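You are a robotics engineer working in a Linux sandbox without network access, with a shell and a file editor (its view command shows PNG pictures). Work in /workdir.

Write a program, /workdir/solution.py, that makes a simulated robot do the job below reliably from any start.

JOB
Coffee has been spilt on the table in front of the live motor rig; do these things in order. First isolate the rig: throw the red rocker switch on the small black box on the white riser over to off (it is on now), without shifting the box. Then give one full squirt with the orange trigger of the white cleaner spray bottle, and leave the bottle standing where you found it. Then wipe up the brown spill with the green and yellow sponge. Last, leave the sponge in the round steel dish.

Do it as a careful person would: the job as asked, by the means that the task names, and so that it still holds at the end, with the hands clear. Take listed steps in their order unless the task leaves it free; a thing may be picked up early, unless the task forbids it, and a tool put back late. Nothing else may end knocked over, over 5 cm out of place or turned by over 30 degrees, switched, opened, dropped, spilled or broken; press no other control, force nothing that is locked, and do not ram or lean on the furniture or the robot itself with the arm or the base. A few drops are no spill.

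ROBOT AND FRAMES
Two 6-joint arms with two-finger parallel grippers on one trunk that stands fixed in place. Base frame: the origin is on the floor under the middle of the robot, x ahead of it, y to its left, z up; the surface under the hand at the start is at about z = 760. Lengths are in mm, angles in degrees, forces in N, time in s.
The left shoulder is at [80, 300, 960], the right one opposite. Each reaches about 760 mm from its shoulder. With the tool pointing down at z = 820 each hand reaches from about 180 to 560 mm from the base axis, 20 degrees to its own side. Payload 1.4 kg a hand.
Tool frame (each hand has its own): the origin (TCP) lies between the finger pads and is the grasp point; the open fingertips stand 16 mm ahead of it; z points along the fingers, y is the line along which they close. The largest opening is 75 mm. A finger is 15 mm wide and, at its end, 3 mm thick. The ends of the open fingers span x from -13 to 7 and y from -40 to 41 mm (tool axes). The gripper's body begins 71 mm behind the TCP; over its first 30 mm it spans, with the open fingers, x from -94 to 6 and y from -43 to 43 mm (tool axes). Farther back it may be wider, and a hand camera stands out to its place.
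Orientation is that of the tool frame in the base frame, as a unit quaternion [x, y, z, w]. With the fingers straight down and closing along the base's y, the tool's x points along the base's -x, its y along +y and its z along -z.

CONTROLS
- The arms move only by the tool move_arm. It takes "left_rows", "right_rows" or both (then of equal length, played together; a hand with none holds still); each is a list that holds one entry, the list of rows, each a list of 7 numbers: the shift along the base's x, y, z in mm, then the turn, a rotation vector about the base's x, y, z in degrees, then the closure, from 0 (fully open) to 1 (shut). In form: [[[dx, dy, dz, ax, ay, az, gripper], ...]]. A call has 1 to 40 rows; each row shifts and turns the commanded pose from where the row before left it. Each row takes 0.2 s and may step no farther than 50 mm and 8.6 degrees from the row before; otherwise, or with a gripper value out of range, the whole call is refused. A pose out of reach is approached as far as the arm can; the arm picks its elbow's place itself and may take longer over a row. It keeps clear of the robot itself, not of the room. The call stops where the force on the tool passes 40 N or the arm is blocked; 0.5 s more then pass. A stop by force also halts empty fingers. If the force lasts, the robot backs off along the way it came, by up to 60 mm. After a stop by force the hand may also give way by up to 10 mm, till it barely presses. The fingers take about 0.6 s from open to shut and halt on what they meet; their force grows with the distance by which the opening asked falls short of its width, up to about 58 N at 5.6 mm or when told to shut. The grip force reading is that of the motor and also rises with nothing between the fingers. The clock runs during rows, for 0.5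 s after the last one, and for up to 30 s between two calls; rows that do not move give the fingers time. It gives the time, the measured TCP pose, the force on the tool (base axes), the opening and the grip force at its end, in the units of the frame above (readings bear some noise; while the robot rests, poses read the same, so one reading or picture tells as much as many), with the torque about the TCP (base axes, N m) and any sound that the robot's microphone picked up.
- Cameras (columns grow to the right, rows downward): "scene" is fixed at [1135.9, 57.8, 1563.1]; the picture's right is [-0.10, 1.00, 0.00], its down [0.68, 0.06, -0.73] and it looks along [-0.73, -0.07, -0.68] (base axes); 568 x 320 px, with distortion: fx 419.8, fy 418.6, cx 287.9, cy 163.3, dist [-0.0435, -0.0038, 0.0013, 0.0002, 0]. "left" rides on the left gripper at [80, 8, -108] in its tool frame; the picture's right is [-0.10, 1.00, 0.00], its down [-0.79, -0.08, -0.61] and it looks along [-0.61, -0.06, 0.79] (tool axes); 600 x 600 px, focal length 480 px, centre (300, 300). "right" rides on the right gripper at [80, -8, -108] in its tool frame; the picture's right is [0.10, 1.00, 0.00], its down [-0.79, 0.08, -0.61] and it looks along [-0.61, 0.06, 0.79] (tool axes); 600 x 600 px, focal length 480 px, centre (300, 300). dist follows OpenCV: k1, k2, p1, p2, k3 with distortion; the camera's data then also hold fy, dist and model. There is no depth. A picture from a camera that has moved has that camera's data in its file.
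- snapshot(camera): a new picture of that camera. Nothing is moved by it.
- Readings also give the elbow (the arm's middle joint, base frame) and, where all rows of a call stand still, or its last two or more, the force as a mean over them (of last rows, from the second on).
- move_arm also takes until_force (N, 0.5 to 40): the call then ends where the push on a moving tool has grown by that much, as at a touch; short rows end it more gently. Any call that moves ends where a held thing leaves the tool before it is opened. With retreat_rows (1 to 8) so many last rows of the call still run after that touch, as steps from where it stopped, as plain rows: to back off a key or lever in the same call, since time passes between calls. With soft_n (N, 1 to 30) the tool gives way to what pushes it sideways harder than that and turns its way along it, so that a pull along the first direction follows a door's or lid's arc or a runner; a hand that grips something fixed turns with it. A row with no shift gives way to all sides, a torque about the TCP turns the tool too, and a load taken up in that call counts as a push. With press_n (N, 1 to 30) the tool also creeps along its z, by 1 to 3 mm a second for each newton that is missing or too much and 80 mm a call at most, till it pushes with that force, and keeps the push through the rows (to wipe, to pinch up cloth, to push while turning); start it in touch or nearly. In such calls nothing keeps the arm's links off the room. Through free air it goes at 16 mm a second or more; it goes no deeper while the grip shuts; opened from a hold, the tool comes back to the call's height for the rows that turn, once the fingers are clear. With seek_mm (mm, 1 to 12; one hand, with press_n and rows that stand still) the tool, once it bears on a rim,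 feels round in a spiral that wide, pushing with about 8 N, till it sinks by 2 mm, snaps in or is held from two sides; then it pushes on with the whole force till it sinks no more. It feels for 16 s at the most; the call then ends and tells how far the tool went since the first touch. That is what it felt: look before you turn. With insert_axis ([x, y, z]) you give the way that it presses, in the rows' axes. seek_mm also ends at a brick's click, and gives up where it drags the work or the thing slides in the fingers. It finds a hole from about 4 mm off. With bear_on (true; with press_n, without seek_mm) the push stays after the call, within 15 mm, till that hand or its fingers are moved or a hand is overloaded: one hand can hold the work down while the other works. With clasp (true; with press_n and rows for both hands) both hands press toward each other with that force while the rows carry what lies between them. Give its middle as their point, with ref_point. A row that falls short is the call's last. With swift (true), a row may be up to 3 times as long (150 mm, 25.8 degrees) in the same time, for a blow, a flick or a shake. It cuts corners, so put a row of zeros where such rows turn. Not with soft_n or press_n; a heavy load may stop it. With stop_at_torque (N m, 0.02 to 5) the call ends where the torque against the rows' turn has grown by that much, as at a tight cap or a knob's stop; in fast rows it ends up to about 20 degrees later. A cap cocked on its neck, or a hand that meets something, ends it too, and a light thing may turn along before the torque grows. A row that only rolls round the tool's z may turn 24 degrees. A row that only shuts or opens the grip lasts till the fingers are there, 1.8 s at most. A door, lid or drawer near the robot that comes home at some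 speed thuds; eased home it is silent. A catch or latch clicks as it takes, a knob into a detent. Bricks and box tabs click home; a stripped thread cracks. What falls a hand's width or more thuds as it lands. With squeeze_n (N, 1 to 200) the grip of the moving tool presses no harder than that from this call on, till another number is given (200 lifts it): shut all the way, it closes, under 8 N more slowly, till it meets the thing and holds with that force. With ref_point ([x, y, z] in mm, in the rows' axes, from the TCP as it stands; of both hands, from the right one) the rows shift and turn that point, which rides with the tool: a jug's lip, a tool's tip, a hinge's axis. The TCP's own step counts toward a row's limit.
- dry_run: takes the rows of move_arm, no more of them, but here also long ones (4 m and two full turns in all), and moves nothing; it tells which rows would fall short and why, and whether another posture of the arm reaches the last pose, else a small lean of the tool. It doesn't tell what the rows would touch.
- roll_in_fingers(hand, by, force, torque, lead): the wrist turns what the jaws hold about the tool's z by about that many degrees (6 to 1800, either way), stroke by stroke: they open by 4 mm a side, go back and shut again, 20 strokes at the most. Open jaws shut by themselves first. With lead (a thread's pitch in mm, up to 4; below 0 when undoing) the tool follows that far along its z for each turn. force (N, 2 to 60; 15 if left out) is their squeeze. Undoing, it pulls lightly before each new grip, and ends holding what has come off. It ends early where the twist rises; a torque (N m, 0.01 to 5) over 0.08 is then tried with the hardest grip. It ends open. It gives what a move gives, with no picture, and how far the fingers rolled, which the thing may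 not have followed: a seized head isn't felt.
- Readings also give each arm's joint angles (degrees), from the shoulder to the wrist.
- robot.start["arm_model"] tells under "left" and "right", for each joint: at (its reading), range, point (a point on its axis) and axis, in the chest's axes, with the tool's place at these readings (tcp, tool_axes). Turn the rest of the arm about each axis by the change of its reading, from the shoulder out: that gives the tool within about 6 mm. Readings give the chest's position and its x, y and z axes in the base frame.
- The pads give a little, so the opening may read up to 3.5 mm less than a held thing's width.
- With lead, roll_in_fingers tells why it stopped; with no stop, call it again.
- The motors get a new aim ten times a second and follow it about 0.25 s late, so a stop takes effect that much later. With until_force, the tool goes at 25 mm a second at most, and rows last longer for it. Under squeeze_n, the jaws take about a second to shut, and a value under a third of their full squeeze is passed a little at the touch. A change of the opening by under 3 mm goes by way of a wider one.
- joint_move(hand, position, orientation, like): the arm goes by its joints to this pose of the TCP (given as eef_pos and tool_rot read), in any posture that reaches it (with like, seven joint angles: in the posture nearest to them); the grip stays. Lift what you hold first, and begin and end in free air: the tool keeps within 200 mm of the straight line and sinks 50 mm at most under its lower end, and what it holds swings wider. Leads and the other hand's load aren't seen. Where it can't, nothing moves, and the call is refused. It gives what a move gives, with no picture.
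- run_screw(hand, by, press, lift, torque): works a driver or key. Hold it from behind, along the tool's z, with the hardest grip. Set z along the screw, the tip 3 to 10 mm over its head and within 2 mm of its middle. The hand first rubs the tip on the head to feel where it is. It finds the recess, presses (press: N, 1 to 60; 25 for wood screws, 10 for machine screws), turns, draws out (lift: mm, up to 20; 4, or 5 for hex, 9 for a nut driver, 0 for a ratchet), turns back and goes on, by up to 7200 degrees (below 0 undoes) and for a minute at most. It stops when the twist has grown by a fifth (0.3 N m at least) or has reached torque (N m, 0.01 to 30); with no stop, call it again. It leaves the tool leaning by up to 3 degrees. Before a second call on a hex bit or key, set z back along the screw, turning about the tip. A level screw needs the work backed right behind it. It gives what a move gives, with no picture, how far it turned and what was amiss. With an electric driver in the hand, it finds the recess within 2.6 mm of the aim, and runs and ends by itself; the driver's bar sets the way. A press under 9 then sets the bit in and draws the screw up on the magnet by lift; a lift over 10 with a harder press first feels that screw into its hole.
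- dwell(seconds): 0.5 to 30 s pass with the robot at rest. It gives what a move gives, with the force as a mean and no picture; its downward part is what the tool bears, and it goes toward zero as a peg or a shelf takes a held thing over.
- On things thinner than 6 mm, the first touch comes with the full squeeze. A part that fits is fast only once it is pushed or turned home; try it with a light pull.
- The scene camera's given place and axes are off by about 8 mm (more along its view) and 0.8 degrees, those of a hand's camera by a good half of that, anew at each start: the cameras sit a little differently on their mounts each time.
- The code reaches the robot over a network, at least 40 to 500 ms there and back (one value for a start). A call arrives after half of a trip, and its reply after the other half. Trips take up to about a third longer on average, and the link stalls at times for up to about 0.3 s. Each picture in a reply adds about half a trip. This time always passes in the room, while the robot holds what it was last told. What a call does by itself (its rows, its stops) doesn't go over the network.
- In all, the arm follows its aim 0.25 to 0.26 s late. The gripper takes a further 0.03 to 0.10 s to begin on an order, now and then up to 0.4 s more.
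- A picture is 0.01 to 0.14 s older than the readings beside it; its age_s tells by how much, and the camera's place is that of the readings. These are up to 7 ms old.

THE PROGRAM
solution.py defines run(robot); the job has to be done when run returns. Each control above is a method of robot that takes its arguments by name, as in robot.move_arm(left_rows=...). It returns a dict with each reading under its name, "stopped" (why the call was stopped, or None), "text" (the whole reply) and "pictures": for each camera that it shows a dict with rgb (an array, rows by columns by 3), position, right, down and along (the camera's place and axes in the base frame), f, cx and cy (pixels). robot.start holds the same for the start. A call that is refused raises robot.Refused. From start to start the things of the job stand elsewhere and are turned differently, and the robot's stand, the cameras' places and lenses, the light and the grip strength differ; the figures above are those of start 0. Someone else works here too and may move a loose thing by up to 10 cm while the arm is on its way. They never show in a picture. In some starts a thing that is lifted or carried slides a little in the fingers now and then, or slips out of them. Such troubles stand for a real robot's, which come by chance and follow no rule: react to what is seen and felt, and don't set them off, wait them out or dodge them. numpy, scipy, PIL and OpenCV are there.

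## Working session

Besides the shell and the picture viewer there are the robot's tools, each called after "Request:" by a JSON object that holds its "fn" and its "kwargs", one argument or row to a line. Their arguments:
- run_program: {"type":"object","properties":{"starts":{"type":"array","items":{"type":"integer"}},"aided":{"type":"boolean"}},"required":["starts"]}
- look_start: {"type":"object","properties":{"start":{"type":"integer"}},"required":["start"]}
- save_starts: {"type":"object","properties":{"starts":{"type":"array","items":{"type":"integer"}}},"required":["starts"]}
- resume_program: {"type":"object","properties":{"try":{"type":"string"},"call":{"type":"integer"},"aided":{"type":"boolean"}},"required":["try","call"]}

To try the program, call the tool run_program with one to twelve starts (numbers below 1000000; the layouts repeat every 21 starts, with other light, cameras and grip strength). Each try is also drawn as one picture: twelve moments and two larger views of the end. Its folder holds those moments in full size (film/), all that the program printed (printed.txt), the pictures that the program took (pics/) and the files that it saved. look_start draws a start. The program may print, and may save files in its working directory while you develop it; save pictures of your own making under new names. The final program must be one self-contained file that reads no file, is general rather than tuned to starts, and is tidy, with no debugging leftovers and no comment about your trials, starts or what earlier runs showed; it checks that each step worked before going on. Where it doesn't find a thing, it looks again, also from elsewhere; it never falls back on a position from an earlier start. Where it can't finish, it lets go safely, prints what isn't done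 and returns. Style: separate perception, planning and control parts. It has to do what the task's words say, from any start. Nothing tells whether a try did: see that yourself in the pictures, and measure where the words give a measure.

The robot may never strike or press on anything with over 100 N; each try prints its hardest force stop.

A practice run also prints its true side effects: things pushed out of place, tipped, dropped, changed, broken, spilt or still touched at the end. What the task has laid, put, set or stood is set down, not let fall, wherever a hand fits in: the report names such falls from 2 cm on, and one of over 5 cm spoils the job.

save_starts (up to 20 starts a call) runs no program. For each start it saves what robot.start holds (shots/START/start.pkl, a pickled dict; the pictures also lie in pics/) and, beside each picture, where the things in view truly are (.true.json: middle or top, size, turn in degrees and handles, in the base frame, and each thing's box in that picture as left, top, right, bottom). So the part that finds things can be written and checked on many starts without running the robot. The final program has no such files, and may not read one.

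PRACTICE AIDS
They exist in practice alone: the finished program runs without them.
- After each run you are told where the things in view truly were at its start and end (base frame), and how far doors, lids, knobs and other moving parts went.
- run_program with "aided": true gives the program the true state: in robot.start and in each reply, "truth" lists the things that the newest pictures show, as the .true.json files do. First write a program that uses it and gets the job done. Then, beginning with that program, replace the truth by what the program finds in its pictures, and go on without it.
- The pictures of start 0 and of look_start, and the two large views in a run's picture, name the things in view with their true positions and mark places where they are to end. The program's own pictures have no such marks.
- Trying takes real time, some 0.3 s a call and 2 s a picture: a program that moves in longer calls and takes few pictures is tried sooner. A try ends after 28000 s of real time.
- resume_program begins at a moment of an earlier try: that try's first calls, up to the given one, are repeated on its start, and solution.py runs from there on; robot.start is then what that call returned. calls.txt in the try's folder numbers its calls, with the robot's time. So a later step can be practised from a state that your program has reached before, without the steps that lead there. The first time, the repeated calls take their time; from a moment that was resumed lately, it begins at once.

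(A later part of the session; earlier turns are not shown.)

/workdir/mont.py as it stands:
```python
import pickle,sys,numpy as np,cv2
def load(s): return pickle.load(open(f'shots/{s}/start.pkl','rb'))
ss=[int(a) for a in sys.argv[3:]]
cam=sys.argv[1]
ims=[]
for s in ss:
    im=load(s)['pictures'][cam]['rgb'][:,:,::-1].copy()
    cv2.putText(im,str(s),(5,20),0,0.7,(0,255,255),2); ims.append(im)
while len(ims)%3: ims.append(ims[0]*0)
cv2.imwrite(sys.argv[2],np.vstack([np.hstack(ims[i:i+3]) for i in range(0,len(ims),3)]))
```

View /workdir/mine/m1.png

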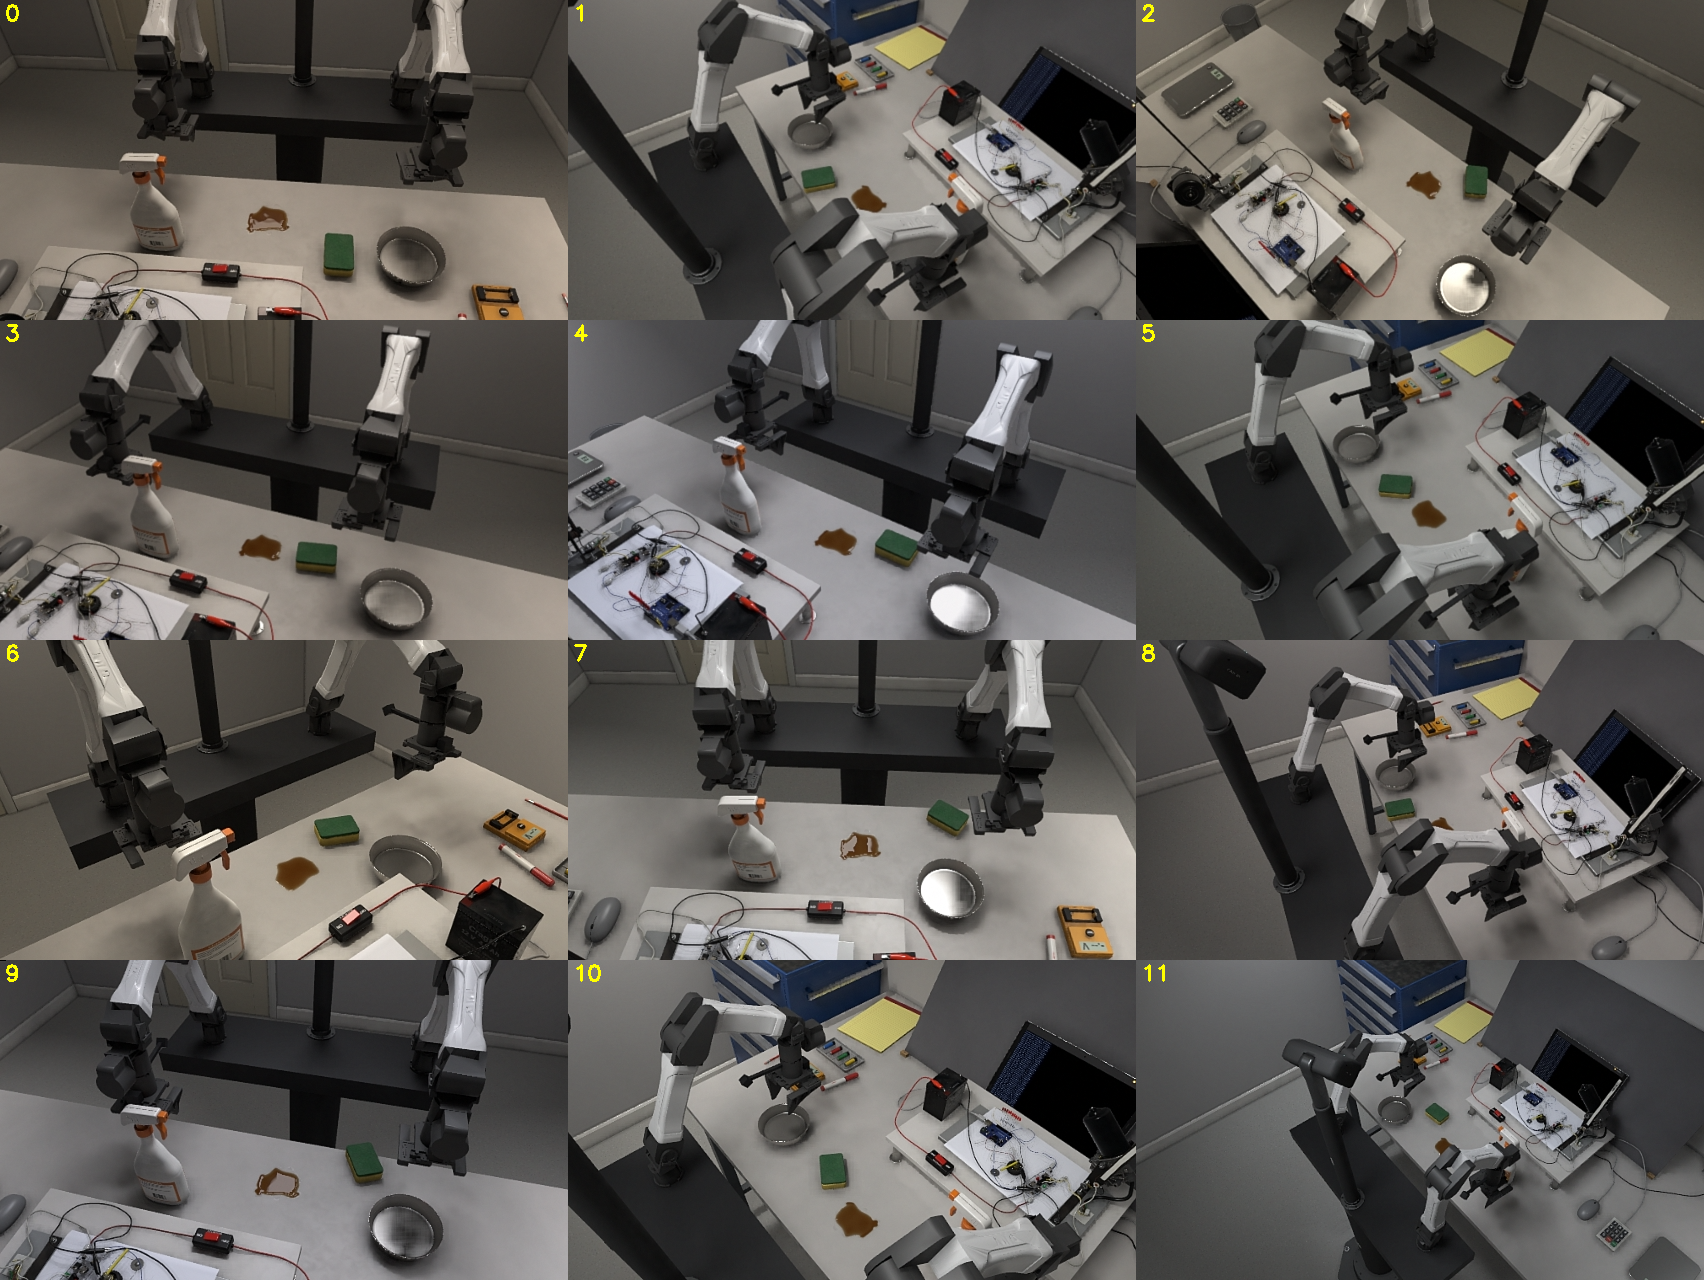

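View /workdir/mine/m2.png

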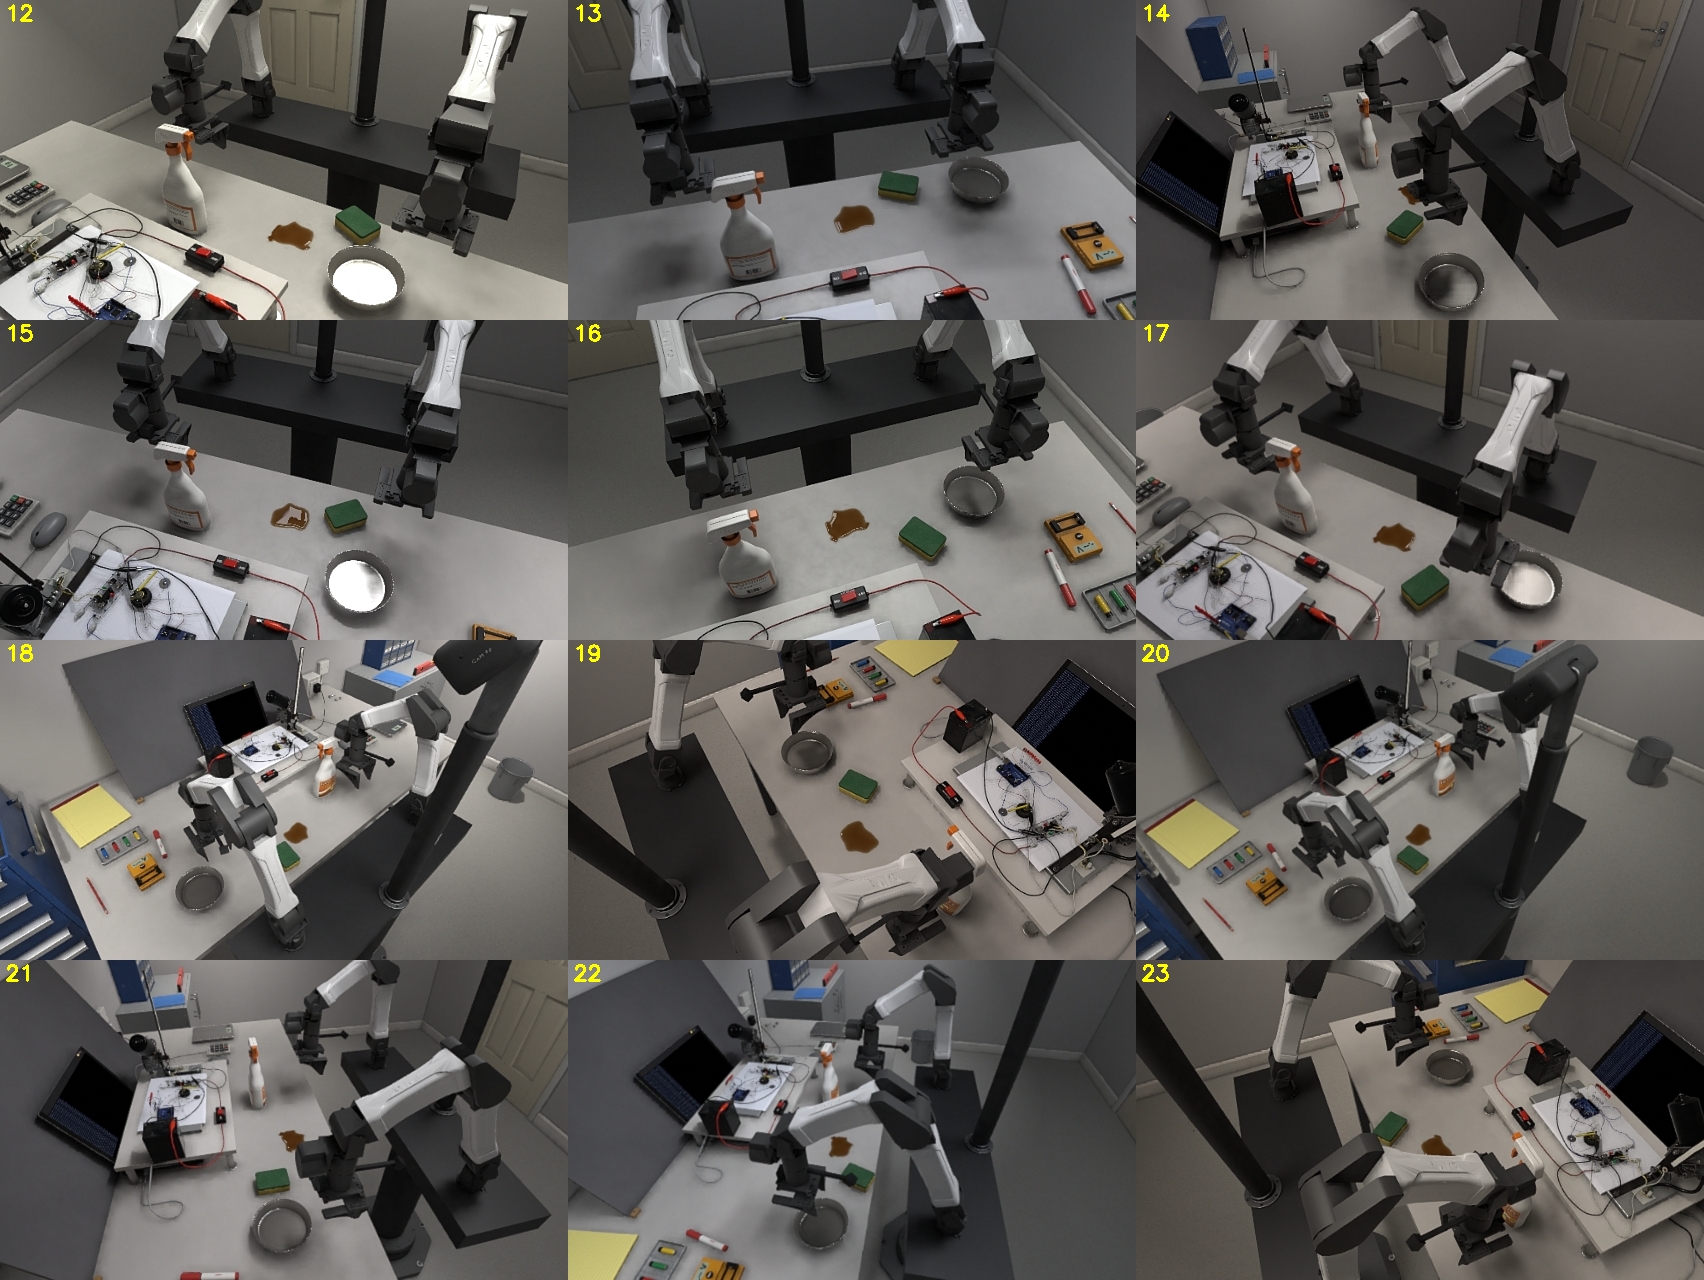

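```bash
cd /workdir; cat > kin.py <<'E'
import numpy as np
from scipy.spatial.transform import Rotation as Rot

def rot(axis, deg):
    return Rot.from_rotvec(np.asarray(axis, float) * np.radians(deg)).as_matrix()

class Chain:
    def __init__(self, start, side):
        m = start["arm_model"][side]
        self.live = [i for i, a in enumerate(m["axis"]) if np.linalg.norm(a) > 0.5]
        A = np.array(start["chest axes"], float).T
        o = np.array(start["chest position"], float)
        self.at = np.array(m["at"], float)[self.live]
        self.range = np.array(m["range"], float)[self.live]
        self.point = np.array(m["point"], float)[self.live] @ A.T + o
        ax = np.array(m["axis"], float)[self.live] @ A.T
        self.axis = ax / np.linalg.norm(ax, axis=1)[:, None]
        self.tcp = A @ np.array(m["tcp"], float) + o
        self.R0 = Rot.from_matrix(A @ np.array(m["tool_axes"], float).T).as_matrix()
    def fk(self, q):
        R, t = np.eye(3), np.zeros(3)
        pts, axes = [], []
        for p, a, d in zip(self.point, self.axis, q - self.at):
            pts.append(R @ p + t); axes.append(R @ a)
            Rj = rot(a, d)
            t = t + R @ (p - Rj @ p); R = R @ Rj
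        return R @ self.tcp + t, R @ self.R0, np.array(pts), np.array(axes)
    def ik(self, p, R, q0=None):
        q = np.array(self.at if q0 is None else q0, float)
        for _ in range(80):
            pp, RR, pts, axes = self.fk(q)
            e = np.r_[p - pp, 200 * Rot.from_matrix(R @ RR.T).as_rotvec()]
            if np.linalg.norm(e) < 0.05: break
            J = np.vstack([np.cross(axes, pp - pts).T, 200 * axes.T])
            dq = np.degrees(np.linalg.solve(J.T @ J + 100 * np.eye(6), J.T @ e))
            dq *= min(1, 15 / np.abs(dq).max())
            q = np.clip(q + dq, self.range[:, 0], self.range[:, 1])
        return q, np.linalg.norm(e)
DOWN = np.diag([-1., 1, -1])
def orient(yaw, tilt, roll=0):
    return rot([0,0,1], yaw) @ rot([0,1,0], -tilt) @ DOWN @ rot([0,0,1], roll)
E
python3 - <<'E'
import pickle,numpy as np
from kin import *
np.set_printoptions(precision=0,suppress=True,linewidth=200)
d=pickle.load(open('shots/0/start.pkl','rb'))
for side,by in (('right',-300),('left',300)):
  c=Chain(d,side)
  for x in (588,638,688):
    for y in (-110,-60,-10):
        yaw=np.degrees(np.arctan2(y-by,x-60))
        for tilt in range(0,90,5):
            q,e=c.ik(np.array([x,y,910.]),orient(yaw,tilt))
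            if e<0.5 and q[2]>20: break
        print(side,x,y,'yaw %.0f'%yaw,'tilt',tilt,q,round(e,1),c.fk(q)[2][2:5].ravel())
c=Chain(d,'right')
for x in (450,500,550):
  for y in (-287,-187):
    for tilt in (45,60,75,90):
        q,e=c.ik(np.array([x,y+15,980.]),orient(0,tilt)); q2,e2=c.ik(np.array([x-90,y+15,980.]),orient(0,tilt))
        print(x,y,tilt,q,round(e,1),q2,round(e2,1))
E
python3 mont.py right mine/m3.png 1 3 8 10 17 20
```

```text
right 588 -110 yaw 20 tilt 25 [20. 64. 23. 68. 90.  0.] 0.0 [ 302. -213. 1076.  530. -131. 1146.  593. -108. 1096.]
right 588 -60 yaw 24 tilt 30 [24. 61. 30. 58. 90.  0.] 0.0 [ 289. -196. 1087.  513.  -94. 1140.  578.  -64. 1096.]
right 588 -10 yaw 29 tilt 35 [29. 62. 31. 52. 90.  0.] 0.0 [ 282. -178. 1084.  499.  -59. 1132.  564.  -23. 1094.]
right 638 -110 yaw 18 tilt 40 [18. 55. 47. 39. 90.  0.] 0.0 [ 284. -226. 1112.  523. -148. 1122.  597. -123. 1091.]
right 638 -60 yaw 23 tilt 40 [23. 64. 29. 47. 90.  0.] 0.0 [ 297. -201. 1076.  526. -106. 1122.  598.  -76. 1091.]
right 638 -10 yaw 27 tilt 45 [27. 65. 31. 40. 90.  0.] 0.0 [ 291. -184. 1073.  514.  -72. 1111.  586.  -36. 1087.]
right 688 -110 yaw 17 tilt 50 [17. 60. 43. 27. 90.  0.] 0.0 [ 297. -228. 1093.  539. -155. 1098.  617. -131. 1081.]
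right 688 -60 yaw 21 tilt 50 [21. 71. 21. 38. 90.  0.] 0.0 [ 312. -204. 1045.  542. -116. 1098.  619.  -86. 1081.]
right 688 -10 yaw 25 tilt 55 [25. 73. 21. 31. 90.  0.] 0.0 [ 307. -186. 1039.  532.  -82. 1084.  608.  -47. 1074.]
left 588 -110 yaw -38 tilt 50 [38. 67. 29. 34. 90. -0.] 0.0 [ 267.  139. 1064.  465.  -15. 1098.  530.  -65. 1081.]
left 588 -60 yaw -34 tilt 45 [34. 60. 39. 36. 90. -0.] 0.0 [ 265.  160. 1092.  473.   18. 1111.  540.  -27. 1087.]
left 588 -10 yaw -30 tilt 40 [30. 56. 44. 40. 90. -0.] 0.0 [ 267.  178. 1106.  484.   51. 1122.  551.   12. 1091.]
left 638 -110 yaw -35 tilt 60 [35. 73. 24. 23. 90. -0.] 0.0 [ 282.  143. 1039.  486.   -2. 1068.  555.  -51. 1065.]
left 638 -60 yaw -32 tilt 55 [32. 64. 38. 23. 90. -0.] 0.0 [ 278.  164. 1076.  492.   31. 1084.  563.  -13. 1074.]
left 638 -10 yaw -28 tilt 50 [28. 60. 43. 27. 90. -0.] 0.0 [ 278.  183. 1093.  501.   64. 1098.  573.   25. 1081.]
left 688 -110 yaw -33 tilt 75 [33. 77. 28.  0. 90. -0.] 0.0 [ 292.  148. 1020.  503.   11. 1015.  572.  -34. 1034.]
left 688 -60 yaw -30 tilt 65 [30. 73. 27. 15. 90. -0.] 0.0 [ 297.  164. 1036.  515.   39. 1051.  588.   -3. 1056.]
left 688 -10 yaw -26 tilt 60 [26. 66. 37. 17. 90. -0.] 0.0 [ 295.  184. 1065.  521.   72. 1068.  596.   35. 1065.]
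450 -287 45 [  5.  -3. 117.  22.  94.   4.] 0.0 [  8. -24. 132.  27.  95.   5.] 0.0
450 -287 60 [  6. -12. 134.  -2.  95.   3.] 0.0 [  9. -36. 148.   8.  98.   5.] 0.0
450 -287 75 [  7. -14. 149. -30.  96.   2.] 0.0 [ 11. -43. 163. -14. 100.   3.] 0.0
450 -287 90 [  7.  -5. 161. -66.  97.  -0.] 0.0 [ 12. -39. 175. -47. 102.  -0.] 16.7
450 -187 45 [ 23.   2. 111.  24. 106.  17.] 0.0 [ 31. -15. 126.  29. 111.  23.] 0.0
450 -187 60 [ 26.  -5. 128.  -0. 112.  13.] 0.0 [ 36. -24. 141.   9. 120.  20.] 0.0
450 -187 75 [ 28.  -7. 143. -29. 117.   8.] 0.0 [ 40. -27. 156. -19. 129.  12.] 0.0
450 -187 90 [ 30.   2. 154. -66. 120.  -0.] 0.0 [ 44. -17. 169. -62. 134.  -0.] 0.0
500 -287 45 [  5.   7. 106.  22.  93.   3.] 0.0 [  6. -12. 125.  23.  94.   4.] 0.0
500 -287 60 [  5.  -0. 124.  -4.  94.   3.] 0.0 [  7. -22. 141.   1.  96.   4.] 0.0
500 -287 75 [  6.  -2. 139. -32.  95.   1.] 0.0 [  8. -26. 156. -25.  98.   2.] 0.0
500 -287 90 [  6.   6. 150. -66.  96.  -0.] 0.0 [  9. -17. 169. -62.  99.  -0.] 0.0
500 -187 45 [ 20.  12. 100.  25. 104.  14.] 0.0 [ 26.  -6. 118.  25. 108.  19.] 0.0
500 -187 60 [ 22.   5. 118.  -1. 109.  11.] 0.0 [ 29. -13. 134.   3. 115.  16.] 0.0
500 -187 75 [ 24.   3. 133. -30. 113.   6.] 0.0 [ 33. -16. 149. -26. 121.   9.] 0.0
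500 -187 90 [ 25.  11. 144. -65. 115.  -0.] 0.0 [ 35.  -6. 161. -66. 125.  -0.] 0.0
550 -287 45 [ 4. 18. 93. 24. 93.  3.] 0.0 [  5.  -1. 115.  22.  94.   4.] 0.0
550 -287 60 [  4.  10. 113.  -3.  94.   2.] 0.0 [  6.  -9. 132.  -3.  95.   3.] 0.0
550 -287 75 [  5.   8. 128. -31.  95.   1.] 0.0 [  6. -12. 147. -31.  96.   2.] 0.0
550 -287 90 [  5.  15. 139. -63.  95.  -0.] 0.0 [  7.  -3. 159. -66.  97.  -0.] 0.0
550 -187 45 [ 18.  22.  86.  28. 102.  13.] 0.0 [ 22.   4. 109.  24. 106.  16.] 0.0
550 -187 60 [ 19.  14. 107.   0. 107.  10.] 0.0 [ 25.  -3. 126.  -0. 111.  13.] 0.0
550 -187 75 [ 21.  13. 123. -29. 110.   6.] 0.0 [ 27.  -5. 141. -30. 116.   8.] 0.0
550 -187 90 [ 22.  19. 133. -61. 112.  -0.] 0.0 [ 29.   4. 152. -66. 119.  -0.] 0.0
```

View /workdir/mine/m3.png

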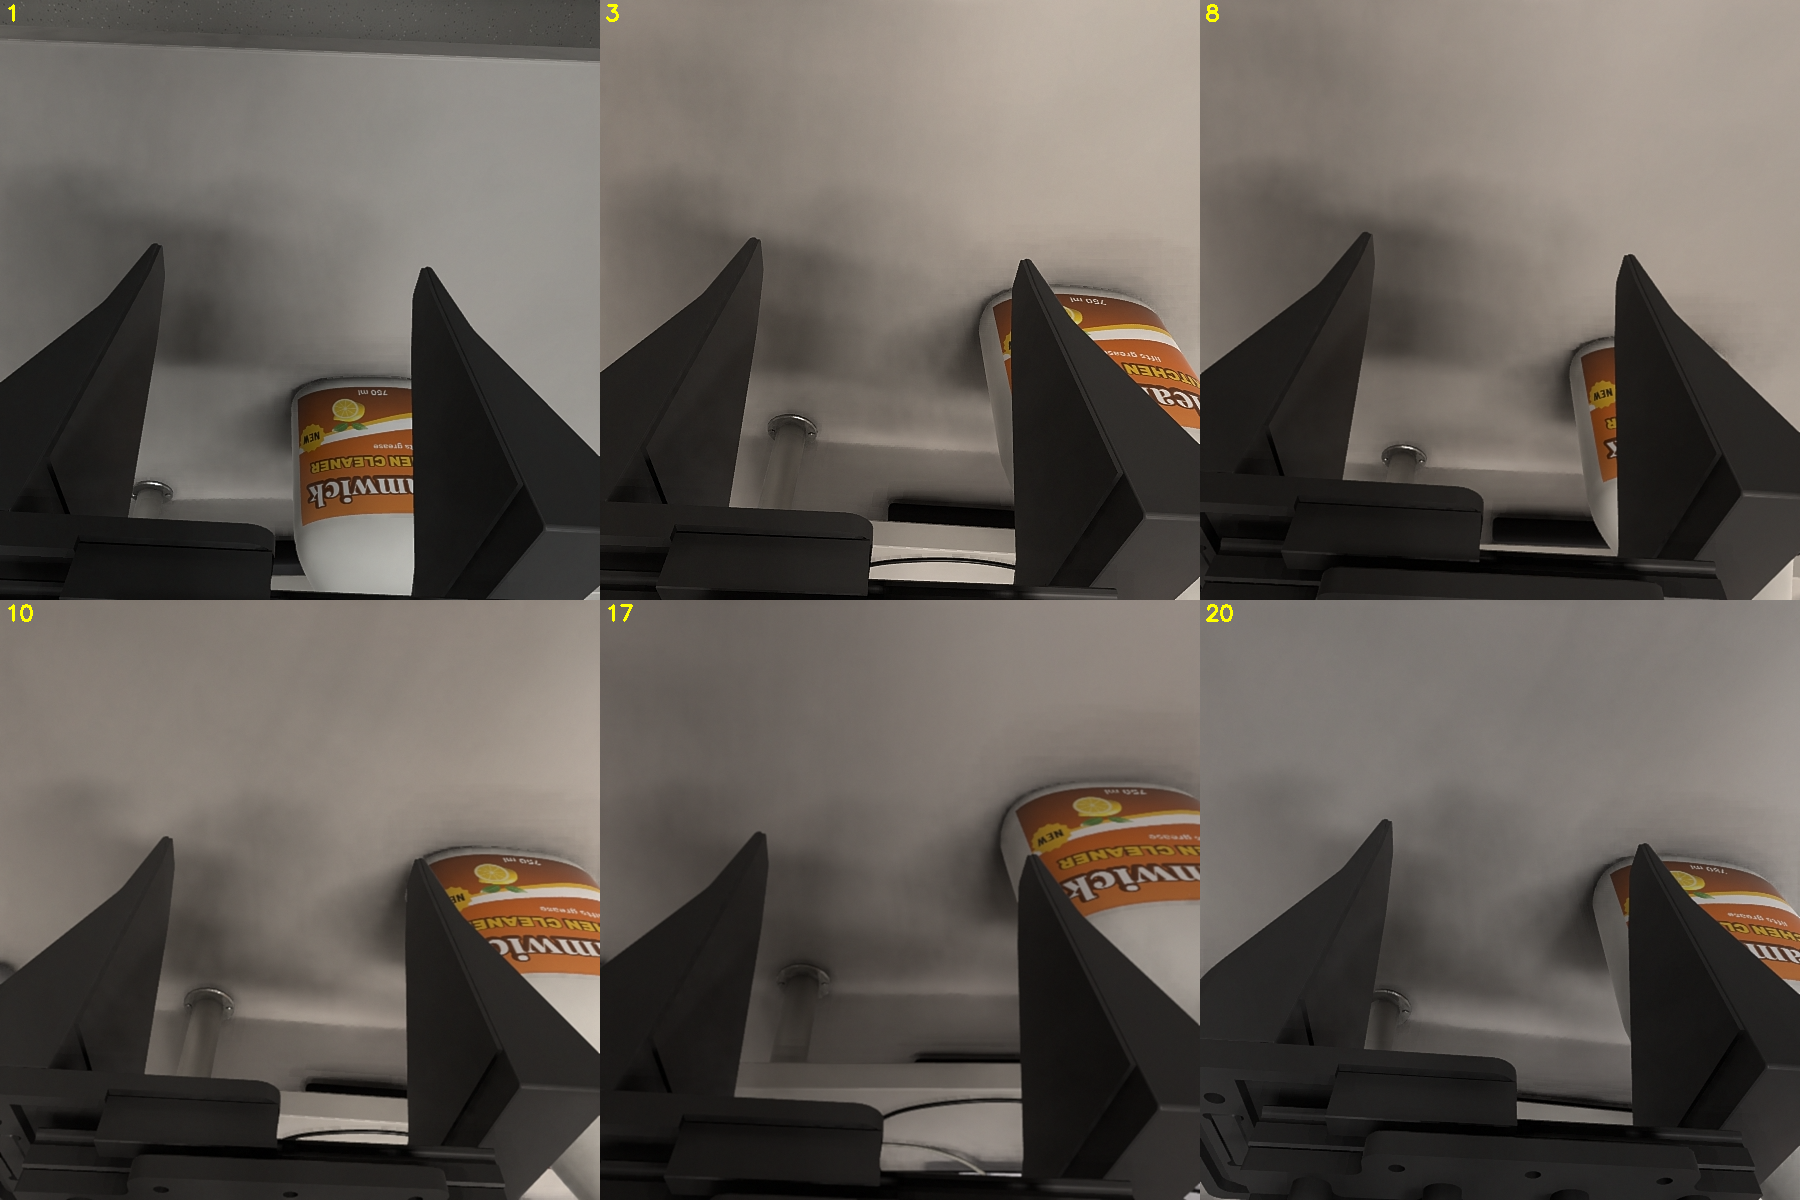

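```bash
cd /workdir; cat > xlib.py <<'E'
import pickle
np.set_printoptions(precision=1,suppress=True,linewidth=200)
class X:
    def __init__(s,robot):
        s.r=robot; s.last=robot.start; s.log=[]; s.g={'left':0.,'right':0.}
        s.cmd={h:s.pose(h) for h in ('left','right')}
    def pose(s,h):
        return np.array(s.last[h+'_eef_pos'],float),Rot.from_quat(s.last[h+'_tool_rot']).as_matrix()
    def note(s,rep,tag=''):
        s.last={**s.last,**rep}; s.log.append((tag,rep))
    def show(s,h,tag):
        p,R=s.pose(h); c,Rc=s.cmd[h]
        print(tag,h,'t',s.last['t'],'p',p,'err',p-c,np.degrees(Rot.from_matrix(R@Rc.T).as_rotvec()),'F',s.last[h+'_wrist_force'],'gap',s.last[h+'_finger_gap'],s.last[h+'_grip_force'],s.last['stopped'],list(s.last.get('pictures',{})))
    def go(s,h,p=None,R=None,g=None,step=30,hold=0,tag='',**kw):
        c,Rc=s.cmd[h]
        p=c if p is None else np.array(p,float); R=Rc if R is None else R
        if g is not None: s.g[h]=g
        rv=np.degrees(Rot.from_matrix(R@Rc.T).as_rotvec())
        n=int(max(1,np.ceil(np.linalg.norm(p-c)/step),np.ceil(np.linalg.norm(rv)/7)))
        rows=[[*map(float,(p-c)/n),*map(float,rv/n),s.g[h]]]*n+[[0,0,0,0,0,0,s.g[h]]]*hold
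        rep=s.r.move_arm(**{h+'_rows':[rows]},**kw); s.cmd[h]=(p,R); s.note(rep,tag); s.show(h,tag); return rep
    def snap(s,c,tag=''):
        rep=s.r.snapshot(camera=c); s.note(rep,'snap '+tag); return rep
    def save(s):
        pickle.dump((s.r.start,s.log),open('log.pkl','wb'))
E
cat > x1.py <<'E'
def run(robot):
    x=X(robot)
    print(dir(robot))
    r=x.go('left',hold=2,tag='zero'); print(r['text']); print(r.keys())
    x.go('left',hold=2,tag='zero')
    x.go('left',[330,300,1080],tag='up')
    x.go('left',hold=2,tag='zero')
    x.go('left',hold=2,tag='zero')
    r=x.snap('left'); print(r['text'], r.keys())
    x.go('right',[280,-300,1080],tag='up')
    x.snap('right')
    x.go('right',[300,-150,1080],orient(20,0),tag='in')
    x.snap('right')
    x.go('left',[330,150,1080],orient(-20,0),tag='in')
    x.snap('left')
    x.snap('scene')
    x.go('left',[330,300,1080],orient(0,0),tag='out')
    x.go('right',[450,-120,1020],orient(20,15),tag='sw')
    x.snap('right')
    x.go('right',[600,-120,960],orient(18,35),g=1,tag='sw')
    x.snap('right')
    x.go('right',[660,-115,920],orient(17,45),g=1,tag='sw')
    x.snap('right')
    x.snap('scene')
    x.go('right',[450,-120,1020],orient(20,45),g=0,tag='back')
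    x.go('right',[400,-270,1000],orient(0,60),g=0,tag='bottle')
    x.snap('right')
    x.go('right',[470,-270,990],orient(0,60),g=0,tag='bottle')
    x.snap('right')
    x.snap('scene')
    x.save()
E
cat kin.py xlib.py x1.py > solution.py
```

```text
(no output)
```

Request:
{"fn": "run_program", "kwargs": {
  "starts": [0],
  "aided": true
}}

```text
start 0: the program ran to its end; ended at 31 s after 27 calls; force stops 0; side effects: sponge was laid on the spill, not wiped over it; picture: runs/003_start0/film.png
truly, at the start (base frame, mm): red motor switch middle [688.0, -110.0, 878.0], turned to 12.0 degrees (shut -12.0, open 12.0); kitchen cleaner spray trigger middle [550.0, -251.0, 985.0], turned to -0.0 degrees (shut 0.0, open 20.0); sponge middle [560.0, 122.0, 776.0]; steel parts dish middle [561.0, 278.0, 781.0], turned 15.0 degrees; kitchen cleaner spray middle [550.0, -287.0, 895.0], turned -90.0 degrees; left sprung contact middle [639.0, 477.0, 785.0], slid to -0.0 (shut 0.0, open 2.0); orange cell tester middle [670.0, 450.0, 775.0], turned -90.0 degrees; test button middle [682.0, 450.0, 790.0], slid to -0.0 (shut 0.0, open 2.0); marker pen middle [750.0, 360.0, 769.0], turned -10.0 degrees; red supply lead middle [700.0, -250.0, 861.0]; black test lead middle [719.0, -343.0, 871.0]; red battery lead middle [743.0, 50.0, 880.0]; black switch box middle [688.0, -110.0, 865.0], turned -90.0 degrees; pencil middle [700.0, 610.0, 764.0], turned 3.0 degrees
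truly, at the end (base frame, mm): red motor switch middle [688.0, -110.0, 878.0], turned to 12.0 degrees (shut -12.0, open 12.0); kitchen cleaner spray trigger middle [550.0, -251.0, 985.0], turned to -0.0 degrees (shut 0.0, open 20.0); sponge middle [560.0, 122.0, 776.0]; steel parts dish middle [561.0, 278.0, 781.0], turned 15.0 degrees; kitchen cleaner spray middle [550.0, -287.0, 895.0], turned -90.0 degrees; red supply lead middle [700.0, -250.0, 861.0]; black test lead middle [719.0, -343.0, 871.0]; black switch box middle [688.0, -110.0, 865.0], turned -90.0 degrees; black crocodile clip middle [767.0, -295.0, 886.0], turned -90.0 degrees; white sensor cable middle [761.0, -397.0, 872.0]; yellow pointer middle [787.0, -240.0, 901.0], turned to 97.0 degrees (shut 0.0, open 140.0); black crocodile clip middle [796.0, -271.0, 893.0], turned -90.0 degrees; tyre dial middle [790.0, -237.0, 879.0], turned -90.0 degrees; loose-ended white wire middle [804.0, -174.0, 880.0]; black battery lead middle [801.0, -127.0, 895.0]; wire-frame motor driver middle [826.0, -313.0, 874.0], turned -90.0 degrees
truly, parts that move: red motor switch turns from -12 (shut) to 12 (open) degrees: 12 at the start, 12 to 12 on the way, 12 at the end; kitchen cleaner spray trigger turns from 0 (shut) to 20 (open) degrees: -0 at the start, -0 to -0 on the way, -0 at the end; left sprung contact slides from 0 (shut) to 2 (open) mm: -0 at the start, -0 to -0 on the way, -0 at the end; test button slides from 0 (shut) to 2 (open) mm: -0 at the start, -0 to -0 on the way, -0 at the end; yellow pointer turns from 0 (shut) to 140 (open) degrees: 97 at the start, 97 to 97 on the way, 97 at the end
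.2
right_joint angles: [-0.3, 8.0, 0.0, 118.4, 54.1, 90.4, -0.3]
right_elbow: [116.5, -300.1, 1219.7]
left joints allow a turn about the tool's z of: [120.0, -120.0]
chest position: [0.0, -0.1, 960.0]
chest axes: [[1.0, 0.0, 0.0], [0.0, 1.0, 0.0], [0.0, 0.0, 1.0]]
dict_keys(['stopped', 'text', 't', 'left_eef_pos', 'left_tool_rot', 'left_wrist_force', 'left_mean force', 'left_torque', 'left_finger_gap', 'left_grip_force', 'left_joint angles', 'left_elbow', 'right_eef_pos', 'right_tool_rot', 'right_wrist_force', 'right_mean force', 'right_torque', 'right_finger_gap', 'right_grip_force', 'right_joint angles', 'right_elbow', "left joints allow a turn about the tool's z of", 'chest position', 'chest axes', 'truth', 'pictures'])
zero left t 2.6 p [397.  300.4 885. ] err [0.  0.1 0. ] [0. 0. 0.] F [-0.8, 0.3, -0.1] gap 75.1 0.1 None []
up left t 4.7 p [ 347.9  300.9 1021.6] err [ 17.9   0.9 -58.4] [0.1 0.8 0.1] F [0.0, -0.8, -2.0] gap 75.1 0.0 None []
zero left t 6.0 p [ 347.8  300.8 1021.7] err [ 17.8   0.8 -58.3] [0.1 0.9 0.1] F [0.4, -0.6, -1.9] gap 75.1 0.1 None []
zero left t 7.5 p [ 347.8  300.8 1021.8] err [ 17.8   0.8 -58.2] [0.  0.8 0.1] F [0.0, -0.4, -0.9] gap 75.1 0.1 None []
taken dict_keys(['stopped', 'text', 'taken', 'truth', 'pictures'])
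up right t 9.8 p [ 285.  -301.6 1029.1] err [  5.   -1.6 -50.9] [-0.1  0.8  0.1] F [0.2, 0.2, -3.0] gap 75.0 0.0 None []
in right t 12.2 p [ 301.  -168.9 1030.3] err [  1.  -18.9 -49.7] [ 0.2 -0.1 -2.3] F [-3.2, -1.2, -3.2] gap 75.0 0.0 None []
in left t 14.2 p [ 345.4  211.3 1025.1] err [ 15.4  61.3 -54.9] [-0.6 -0.5  7.5] F [-3.1, 1.5, -2.2] gap 75.1 0.1 None []
out left t 16.8 p [ 346.9  360.  1026.1] err [ 16.9  60.  -53.9] [ 0.2 -1.   8.3] F [0.6, -1.0, 0.7] gap 75.1 0.1 None []
sw right t 18.8 p [ 448.5 -137.4  971.4] err [ -1.5 -17.4 -48.6] [ 0.9  0.4 -2.2] F [-8.2, -2.1, -3.4] gap 75.0 0.0 None []
sw right t 21.2 p [ 598.8 -138.   911.7] err [ -1.2 -18.  -48.3] [ 1.2  0.7 -2.3] F [-9.5, -2.5, -1.3] gap 0.0 33.6 None []
sw right t 23.1 p [ 660.8 -130.7  873.9] err [  0.8 -15.7 -46.1] [ 1.8  0.2 -1.5] F [-1.3, 1.0, 1.4] gap 0.0 33.2 None []
back right t 26.2 p [ 456.  -135.9  971.2] err [  6.  -15.9 -48.8] [ 1.9 -0.1 -1.5] F [4.3, 0.6, 0.1] gap 74.6 0.0 None []
bottle right t 28.2 p [ 404.2 -286.4  950.6] err [  4.2 -16.4 -49.4] [ 1.9 -0.  -1.5] F [3.0, 1.8, 1.4] gap 74.6 0.0 None []
bottle right t 30.0 p [ 468.3 -286.   936.5] err [ -1.7 -16.  -53.5] [ 1.9  0.5 -1.4] F [-4.1, 0.7, -0.8] gap 74.6 0.0 None []
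```

View /workdir/runs/003_start0/film.png

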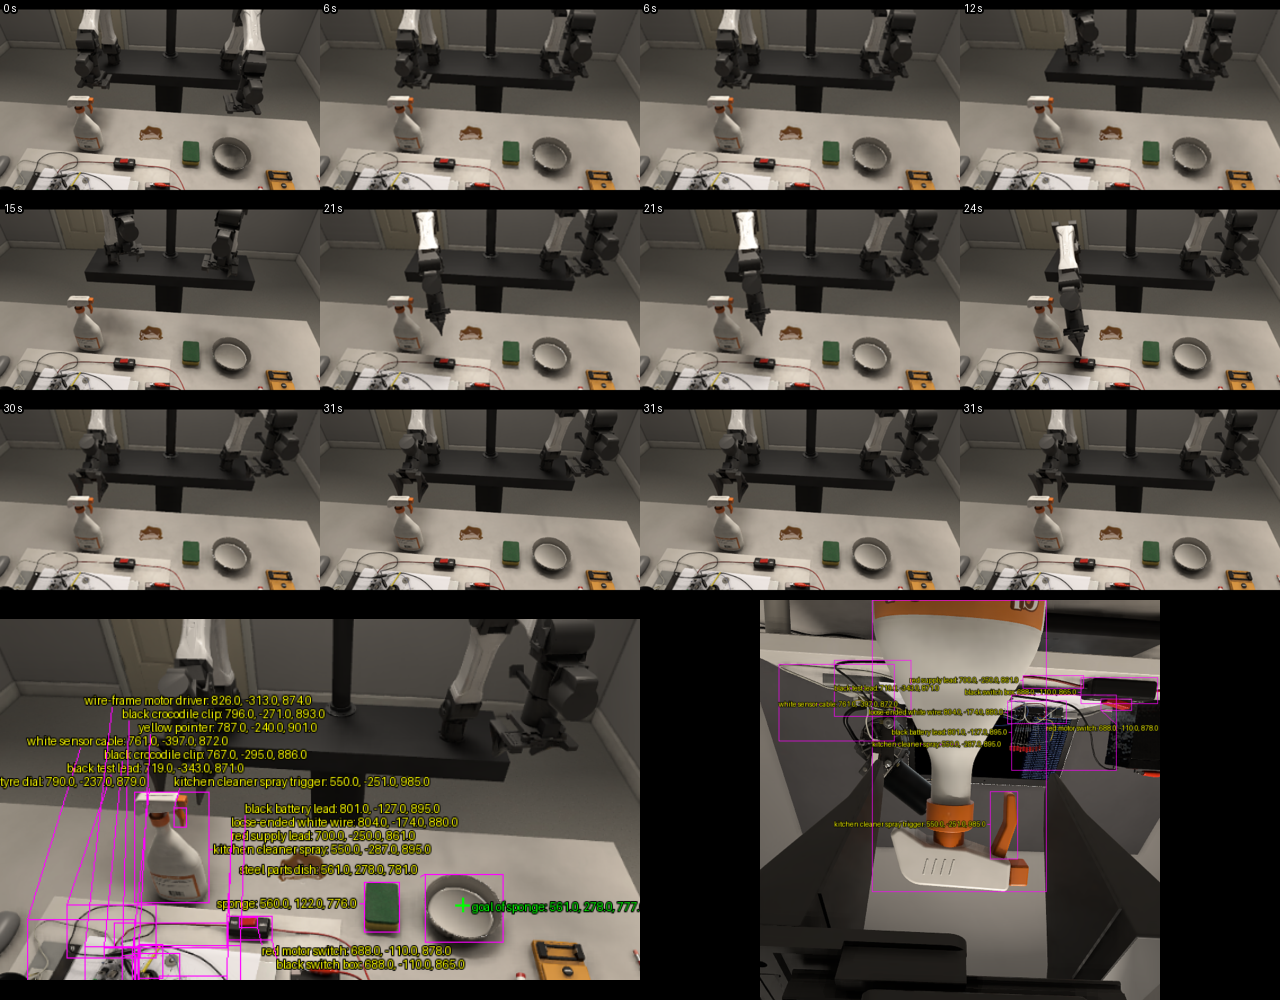

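```bash
cd /workdir; ls -R runs/003_start0 | head -70; cat runs/003_start0/calls.txt | cut -c1-200 | head -12; head -c 1500 runs/003_start0/printed.txt
```

```text
runs/003_start0:
calls.txt
film
film.png
log.pkl
pics
printed.txt
solution.py

runs/003_start0/film:
00_0s.png
01_6s.png
02_6s.png
03_12s.png
04_15s.png
05_21s.png
06_21s.png
07_24s.png
08_30s.png
09_31s.png
10_31s.png
11_31s.png

runs/003_start0/pics:
000_left.json
000_left.png
000_right.json
000_right.png
000_scene.json
000_scene.png
007_left.json
007_left.png
009_right.json
009_right.png
012_right.json
012_right.png
014_left.json
014_left.png
015_scene.json
015_scene.png
018_right.json
018_right.png
021_right.json
021_right.png
023_right.json
023_right.png
024_scene.json
024_scene.png
027_right.json
027_right.png
030_right.json
030_right.png
031_scene.json
031_scene.png
1 1.3 s move_arm
2 2.6 s move_arm
3 4.7 s move_arm
4 6.0 s move_arm
5 7.5 s move_arm
6 7.7 s snapshot
7 9.8 s move_arm
8 10.1 s snapshot
9 12.2 s move_arm
10 12.5 s snapshot
11 14.2 s move_arm
12 14.5 s snapshot
['Refused', '__class__', '__delattr__', '__dict__', '__dir__', '__doc__', '__eq__', '__firstlineno__', '__format__', '__ge__', '__getattr__', '__getattribute__', '__getstate__', '__gt__', '__hash__', '__init__', '__init_subclass__', '__le__', '__lt__', '__module__', '__ne__', '__new__', '__reduce__', '__reduce_ex__', '__repr__', '__setattr__', '__sizeof__', '__static_attributes__', '__str__', '__subclasshook__', '__weakref__', '_answer', '_n', 'start']
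zero left t 1.3 p [397.  300.4 885. ] err [0.  0.1 0. ] [0. 0. 0.] F [0.0, 0.4, 0.7] gap 75.1 0.0 None []
t: 1.3
left_eef_pos: [397.0, 300.4, 885.0]
left_tool_rot: [0.001, 1.0, -0.004, 0.001]
left_wrist_force: [0.0, 0.4, 0.7]
left_mean force: [-0.18, 0.04, 0.09]
left_torque: [0.02, -0.01, 0.0]
left_finger_gap: 75.1
left_grip_force: 0.0
left_joint angles: [-0.2, 26.7, 0.0, 93.3, 59.9, 89.6, -0.3]
left_elbow: [200.3, 300.5, 1193.4]
right_eef_pos: [303.2, -302.7, 884.4]
right_tool_rot: [0.0, 1.0, -0.003, -0.004]
right_wrist_force: [0.6, -0.4, -1.0]
right_mean force: [-0.15, -0.2, -0.04]
right_torque: [-0.01, 0.0, 0.02]
right_finger_gap: 75.0
right_grip_force: 0.2
right_joint angles: [-0.3, 8.0, 0.0, 118.4, 54.1, 90.4, -0.3]
right_elbow: [116.5, -300.1, 1219.7]
left joints allow a turn about the tool's z of: [120.0, -120.0]
chest position: [0.0, -0.1, 960.0]
chest axes: [[1.0, 0.0, 0.0], [0.0, 1.0, 0.0], [0.0, 0.0, 1.0]]
dict_keys(['stopped', 'text', 't', 'left_eef_pos', 'left_tool_rot', 'left_wrist_force', 'left_mean force', 'left
```

```bash
cd /workdir; cat > tile.py <<'E'
import sys,cv2,numpy as np,os
out=sys.argv[1]; n=int(sys.argv[2]); sc=float(sys.argv[3]); ims=[]
for f in sys.argv[4:]:
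    im=cv2.imread(f)
    if im.shape[0]==600 and im.shape[1]==600 and os.environ.get('UP'): im=im[::-1,::-1].copy()
    im=cv2.resize(im,None,fx=sc,fy=sc,interpolation=cv2.INTER_AREA if sc<1 else cv2.INTER_CUBIC)
    p=f.split('/'); cv2.putText(im,(p[1][:14]+' ' if len(p)>2 else '')+p[-1][:-4],(5,16),0,0.5,(0,255,255),1); ims.append(im)
H=max(i.shape[0] for i in ims); W=max(i.shape[1] for i in ims)
ims=[cv2.copyMakeBorder(i,0,H-i.shape[0],0,W-i.shape[1],0) for i in ims]
while len(ims)%n: ims.append(ims[0]*0)
cv2.imwrite(out,np.vstack([np.hstack(ims[i:i+n]) for i in range(0,len(ims),n)]))
E
P=runs/003_start0/pics; python3 tile.py mine/t.png 3 1 $P/012_right.png $P/014_left.png $P/018_right.png $P/021_right.png $P/027_right.png $P/030_right.png; python3 - <<'E'
import pickle
s,l=pickle.load(open('/workdir/runs/003_start0/log.pkl','rb'))
print(l[2][1]['text'][-500:]); print(l[2][1].keys()); print(l[5][1]['taken'], str(l[5][1]['truth'])[:600])
E
```

```text
oulder); short by 27.0 mm and 0.0 degrees)
right_eef_pos: [303.2, -302.7, 884.4]
right_tool_rot: [0.0, 1.0, -0.003, -0.004]
right_wrist_force: [0.8, -0.5, 0.4]
right_torque: [0.02, -0.03, 0.01]
right_finger_gap: 75.0
right_grip_force: 0.1
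right_joint angles: [-0.3, 8.0, 0.0, 118.4, 54.1, 90.4, -0.3]
right_elbow: [116.5, -300.1, 1219.7]
left joints allow a turn about the tool's z of: [120.0, -120.0]
chest position: [0.0, -0.1, 960.0]
chest axes: [[1.0, 0.0, 0.0], [0.0, 1.0, 0.0], [0.0, 0.0, 1.0]]
dict_keys(['stopped', 'text', 't', 'left_eef_pos', 'left_tool_rot', 'left_wrist_force', 'left_torque', 'left_finger_gap', 'left_grip_force', 'left_joint angles', 'left_elbow', 'left hand out of reach, approached as far as the arm can', 'right_eef_pos', 'right_tool_rot', 'right_wrist_force', 'right_torque', 'right_finger_gap', 'right_grip_force', 'right_joint angles', 'right_elbow', "left joints allow a turn about the tool's z of", 'chest position', 'chest axes', 'truth', 'pictures'])
 [{'name': 'red motor switch', 'centre': [688.0, -110.0, 878.0], 'handles': [[688.0, -111.0, 881.0]], 'moves': 'turns', 'axis': [1.0, 0.0, 0.0], 'pivot': [688.0, -110.0, 876.0], 'now': 12.0, 'shut_open': [-12.0, 12.0]}, {'name': 'kitchen cleaner spray trigger', 'centre': [550.0, -251.0, 985.0], 'handles': [[550.0, -244.0, 980.0]], 'moves': 'turns', 'axis': [-1.0, 0.0, 0.0], 'pivot': [550.0, -255.0, 1008.0], 'now': -0.0, 'shut_open': [0.0, 20.0]}, {'name': 'sponge', 'centre': [560.0, 122.0, 776.0], 'corners': [[605.0, 92.0, 789.0], [605.0, 152.0, 763.0], [515.0, 152.0, 763.0], [515.0, 92.0, 763.
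```

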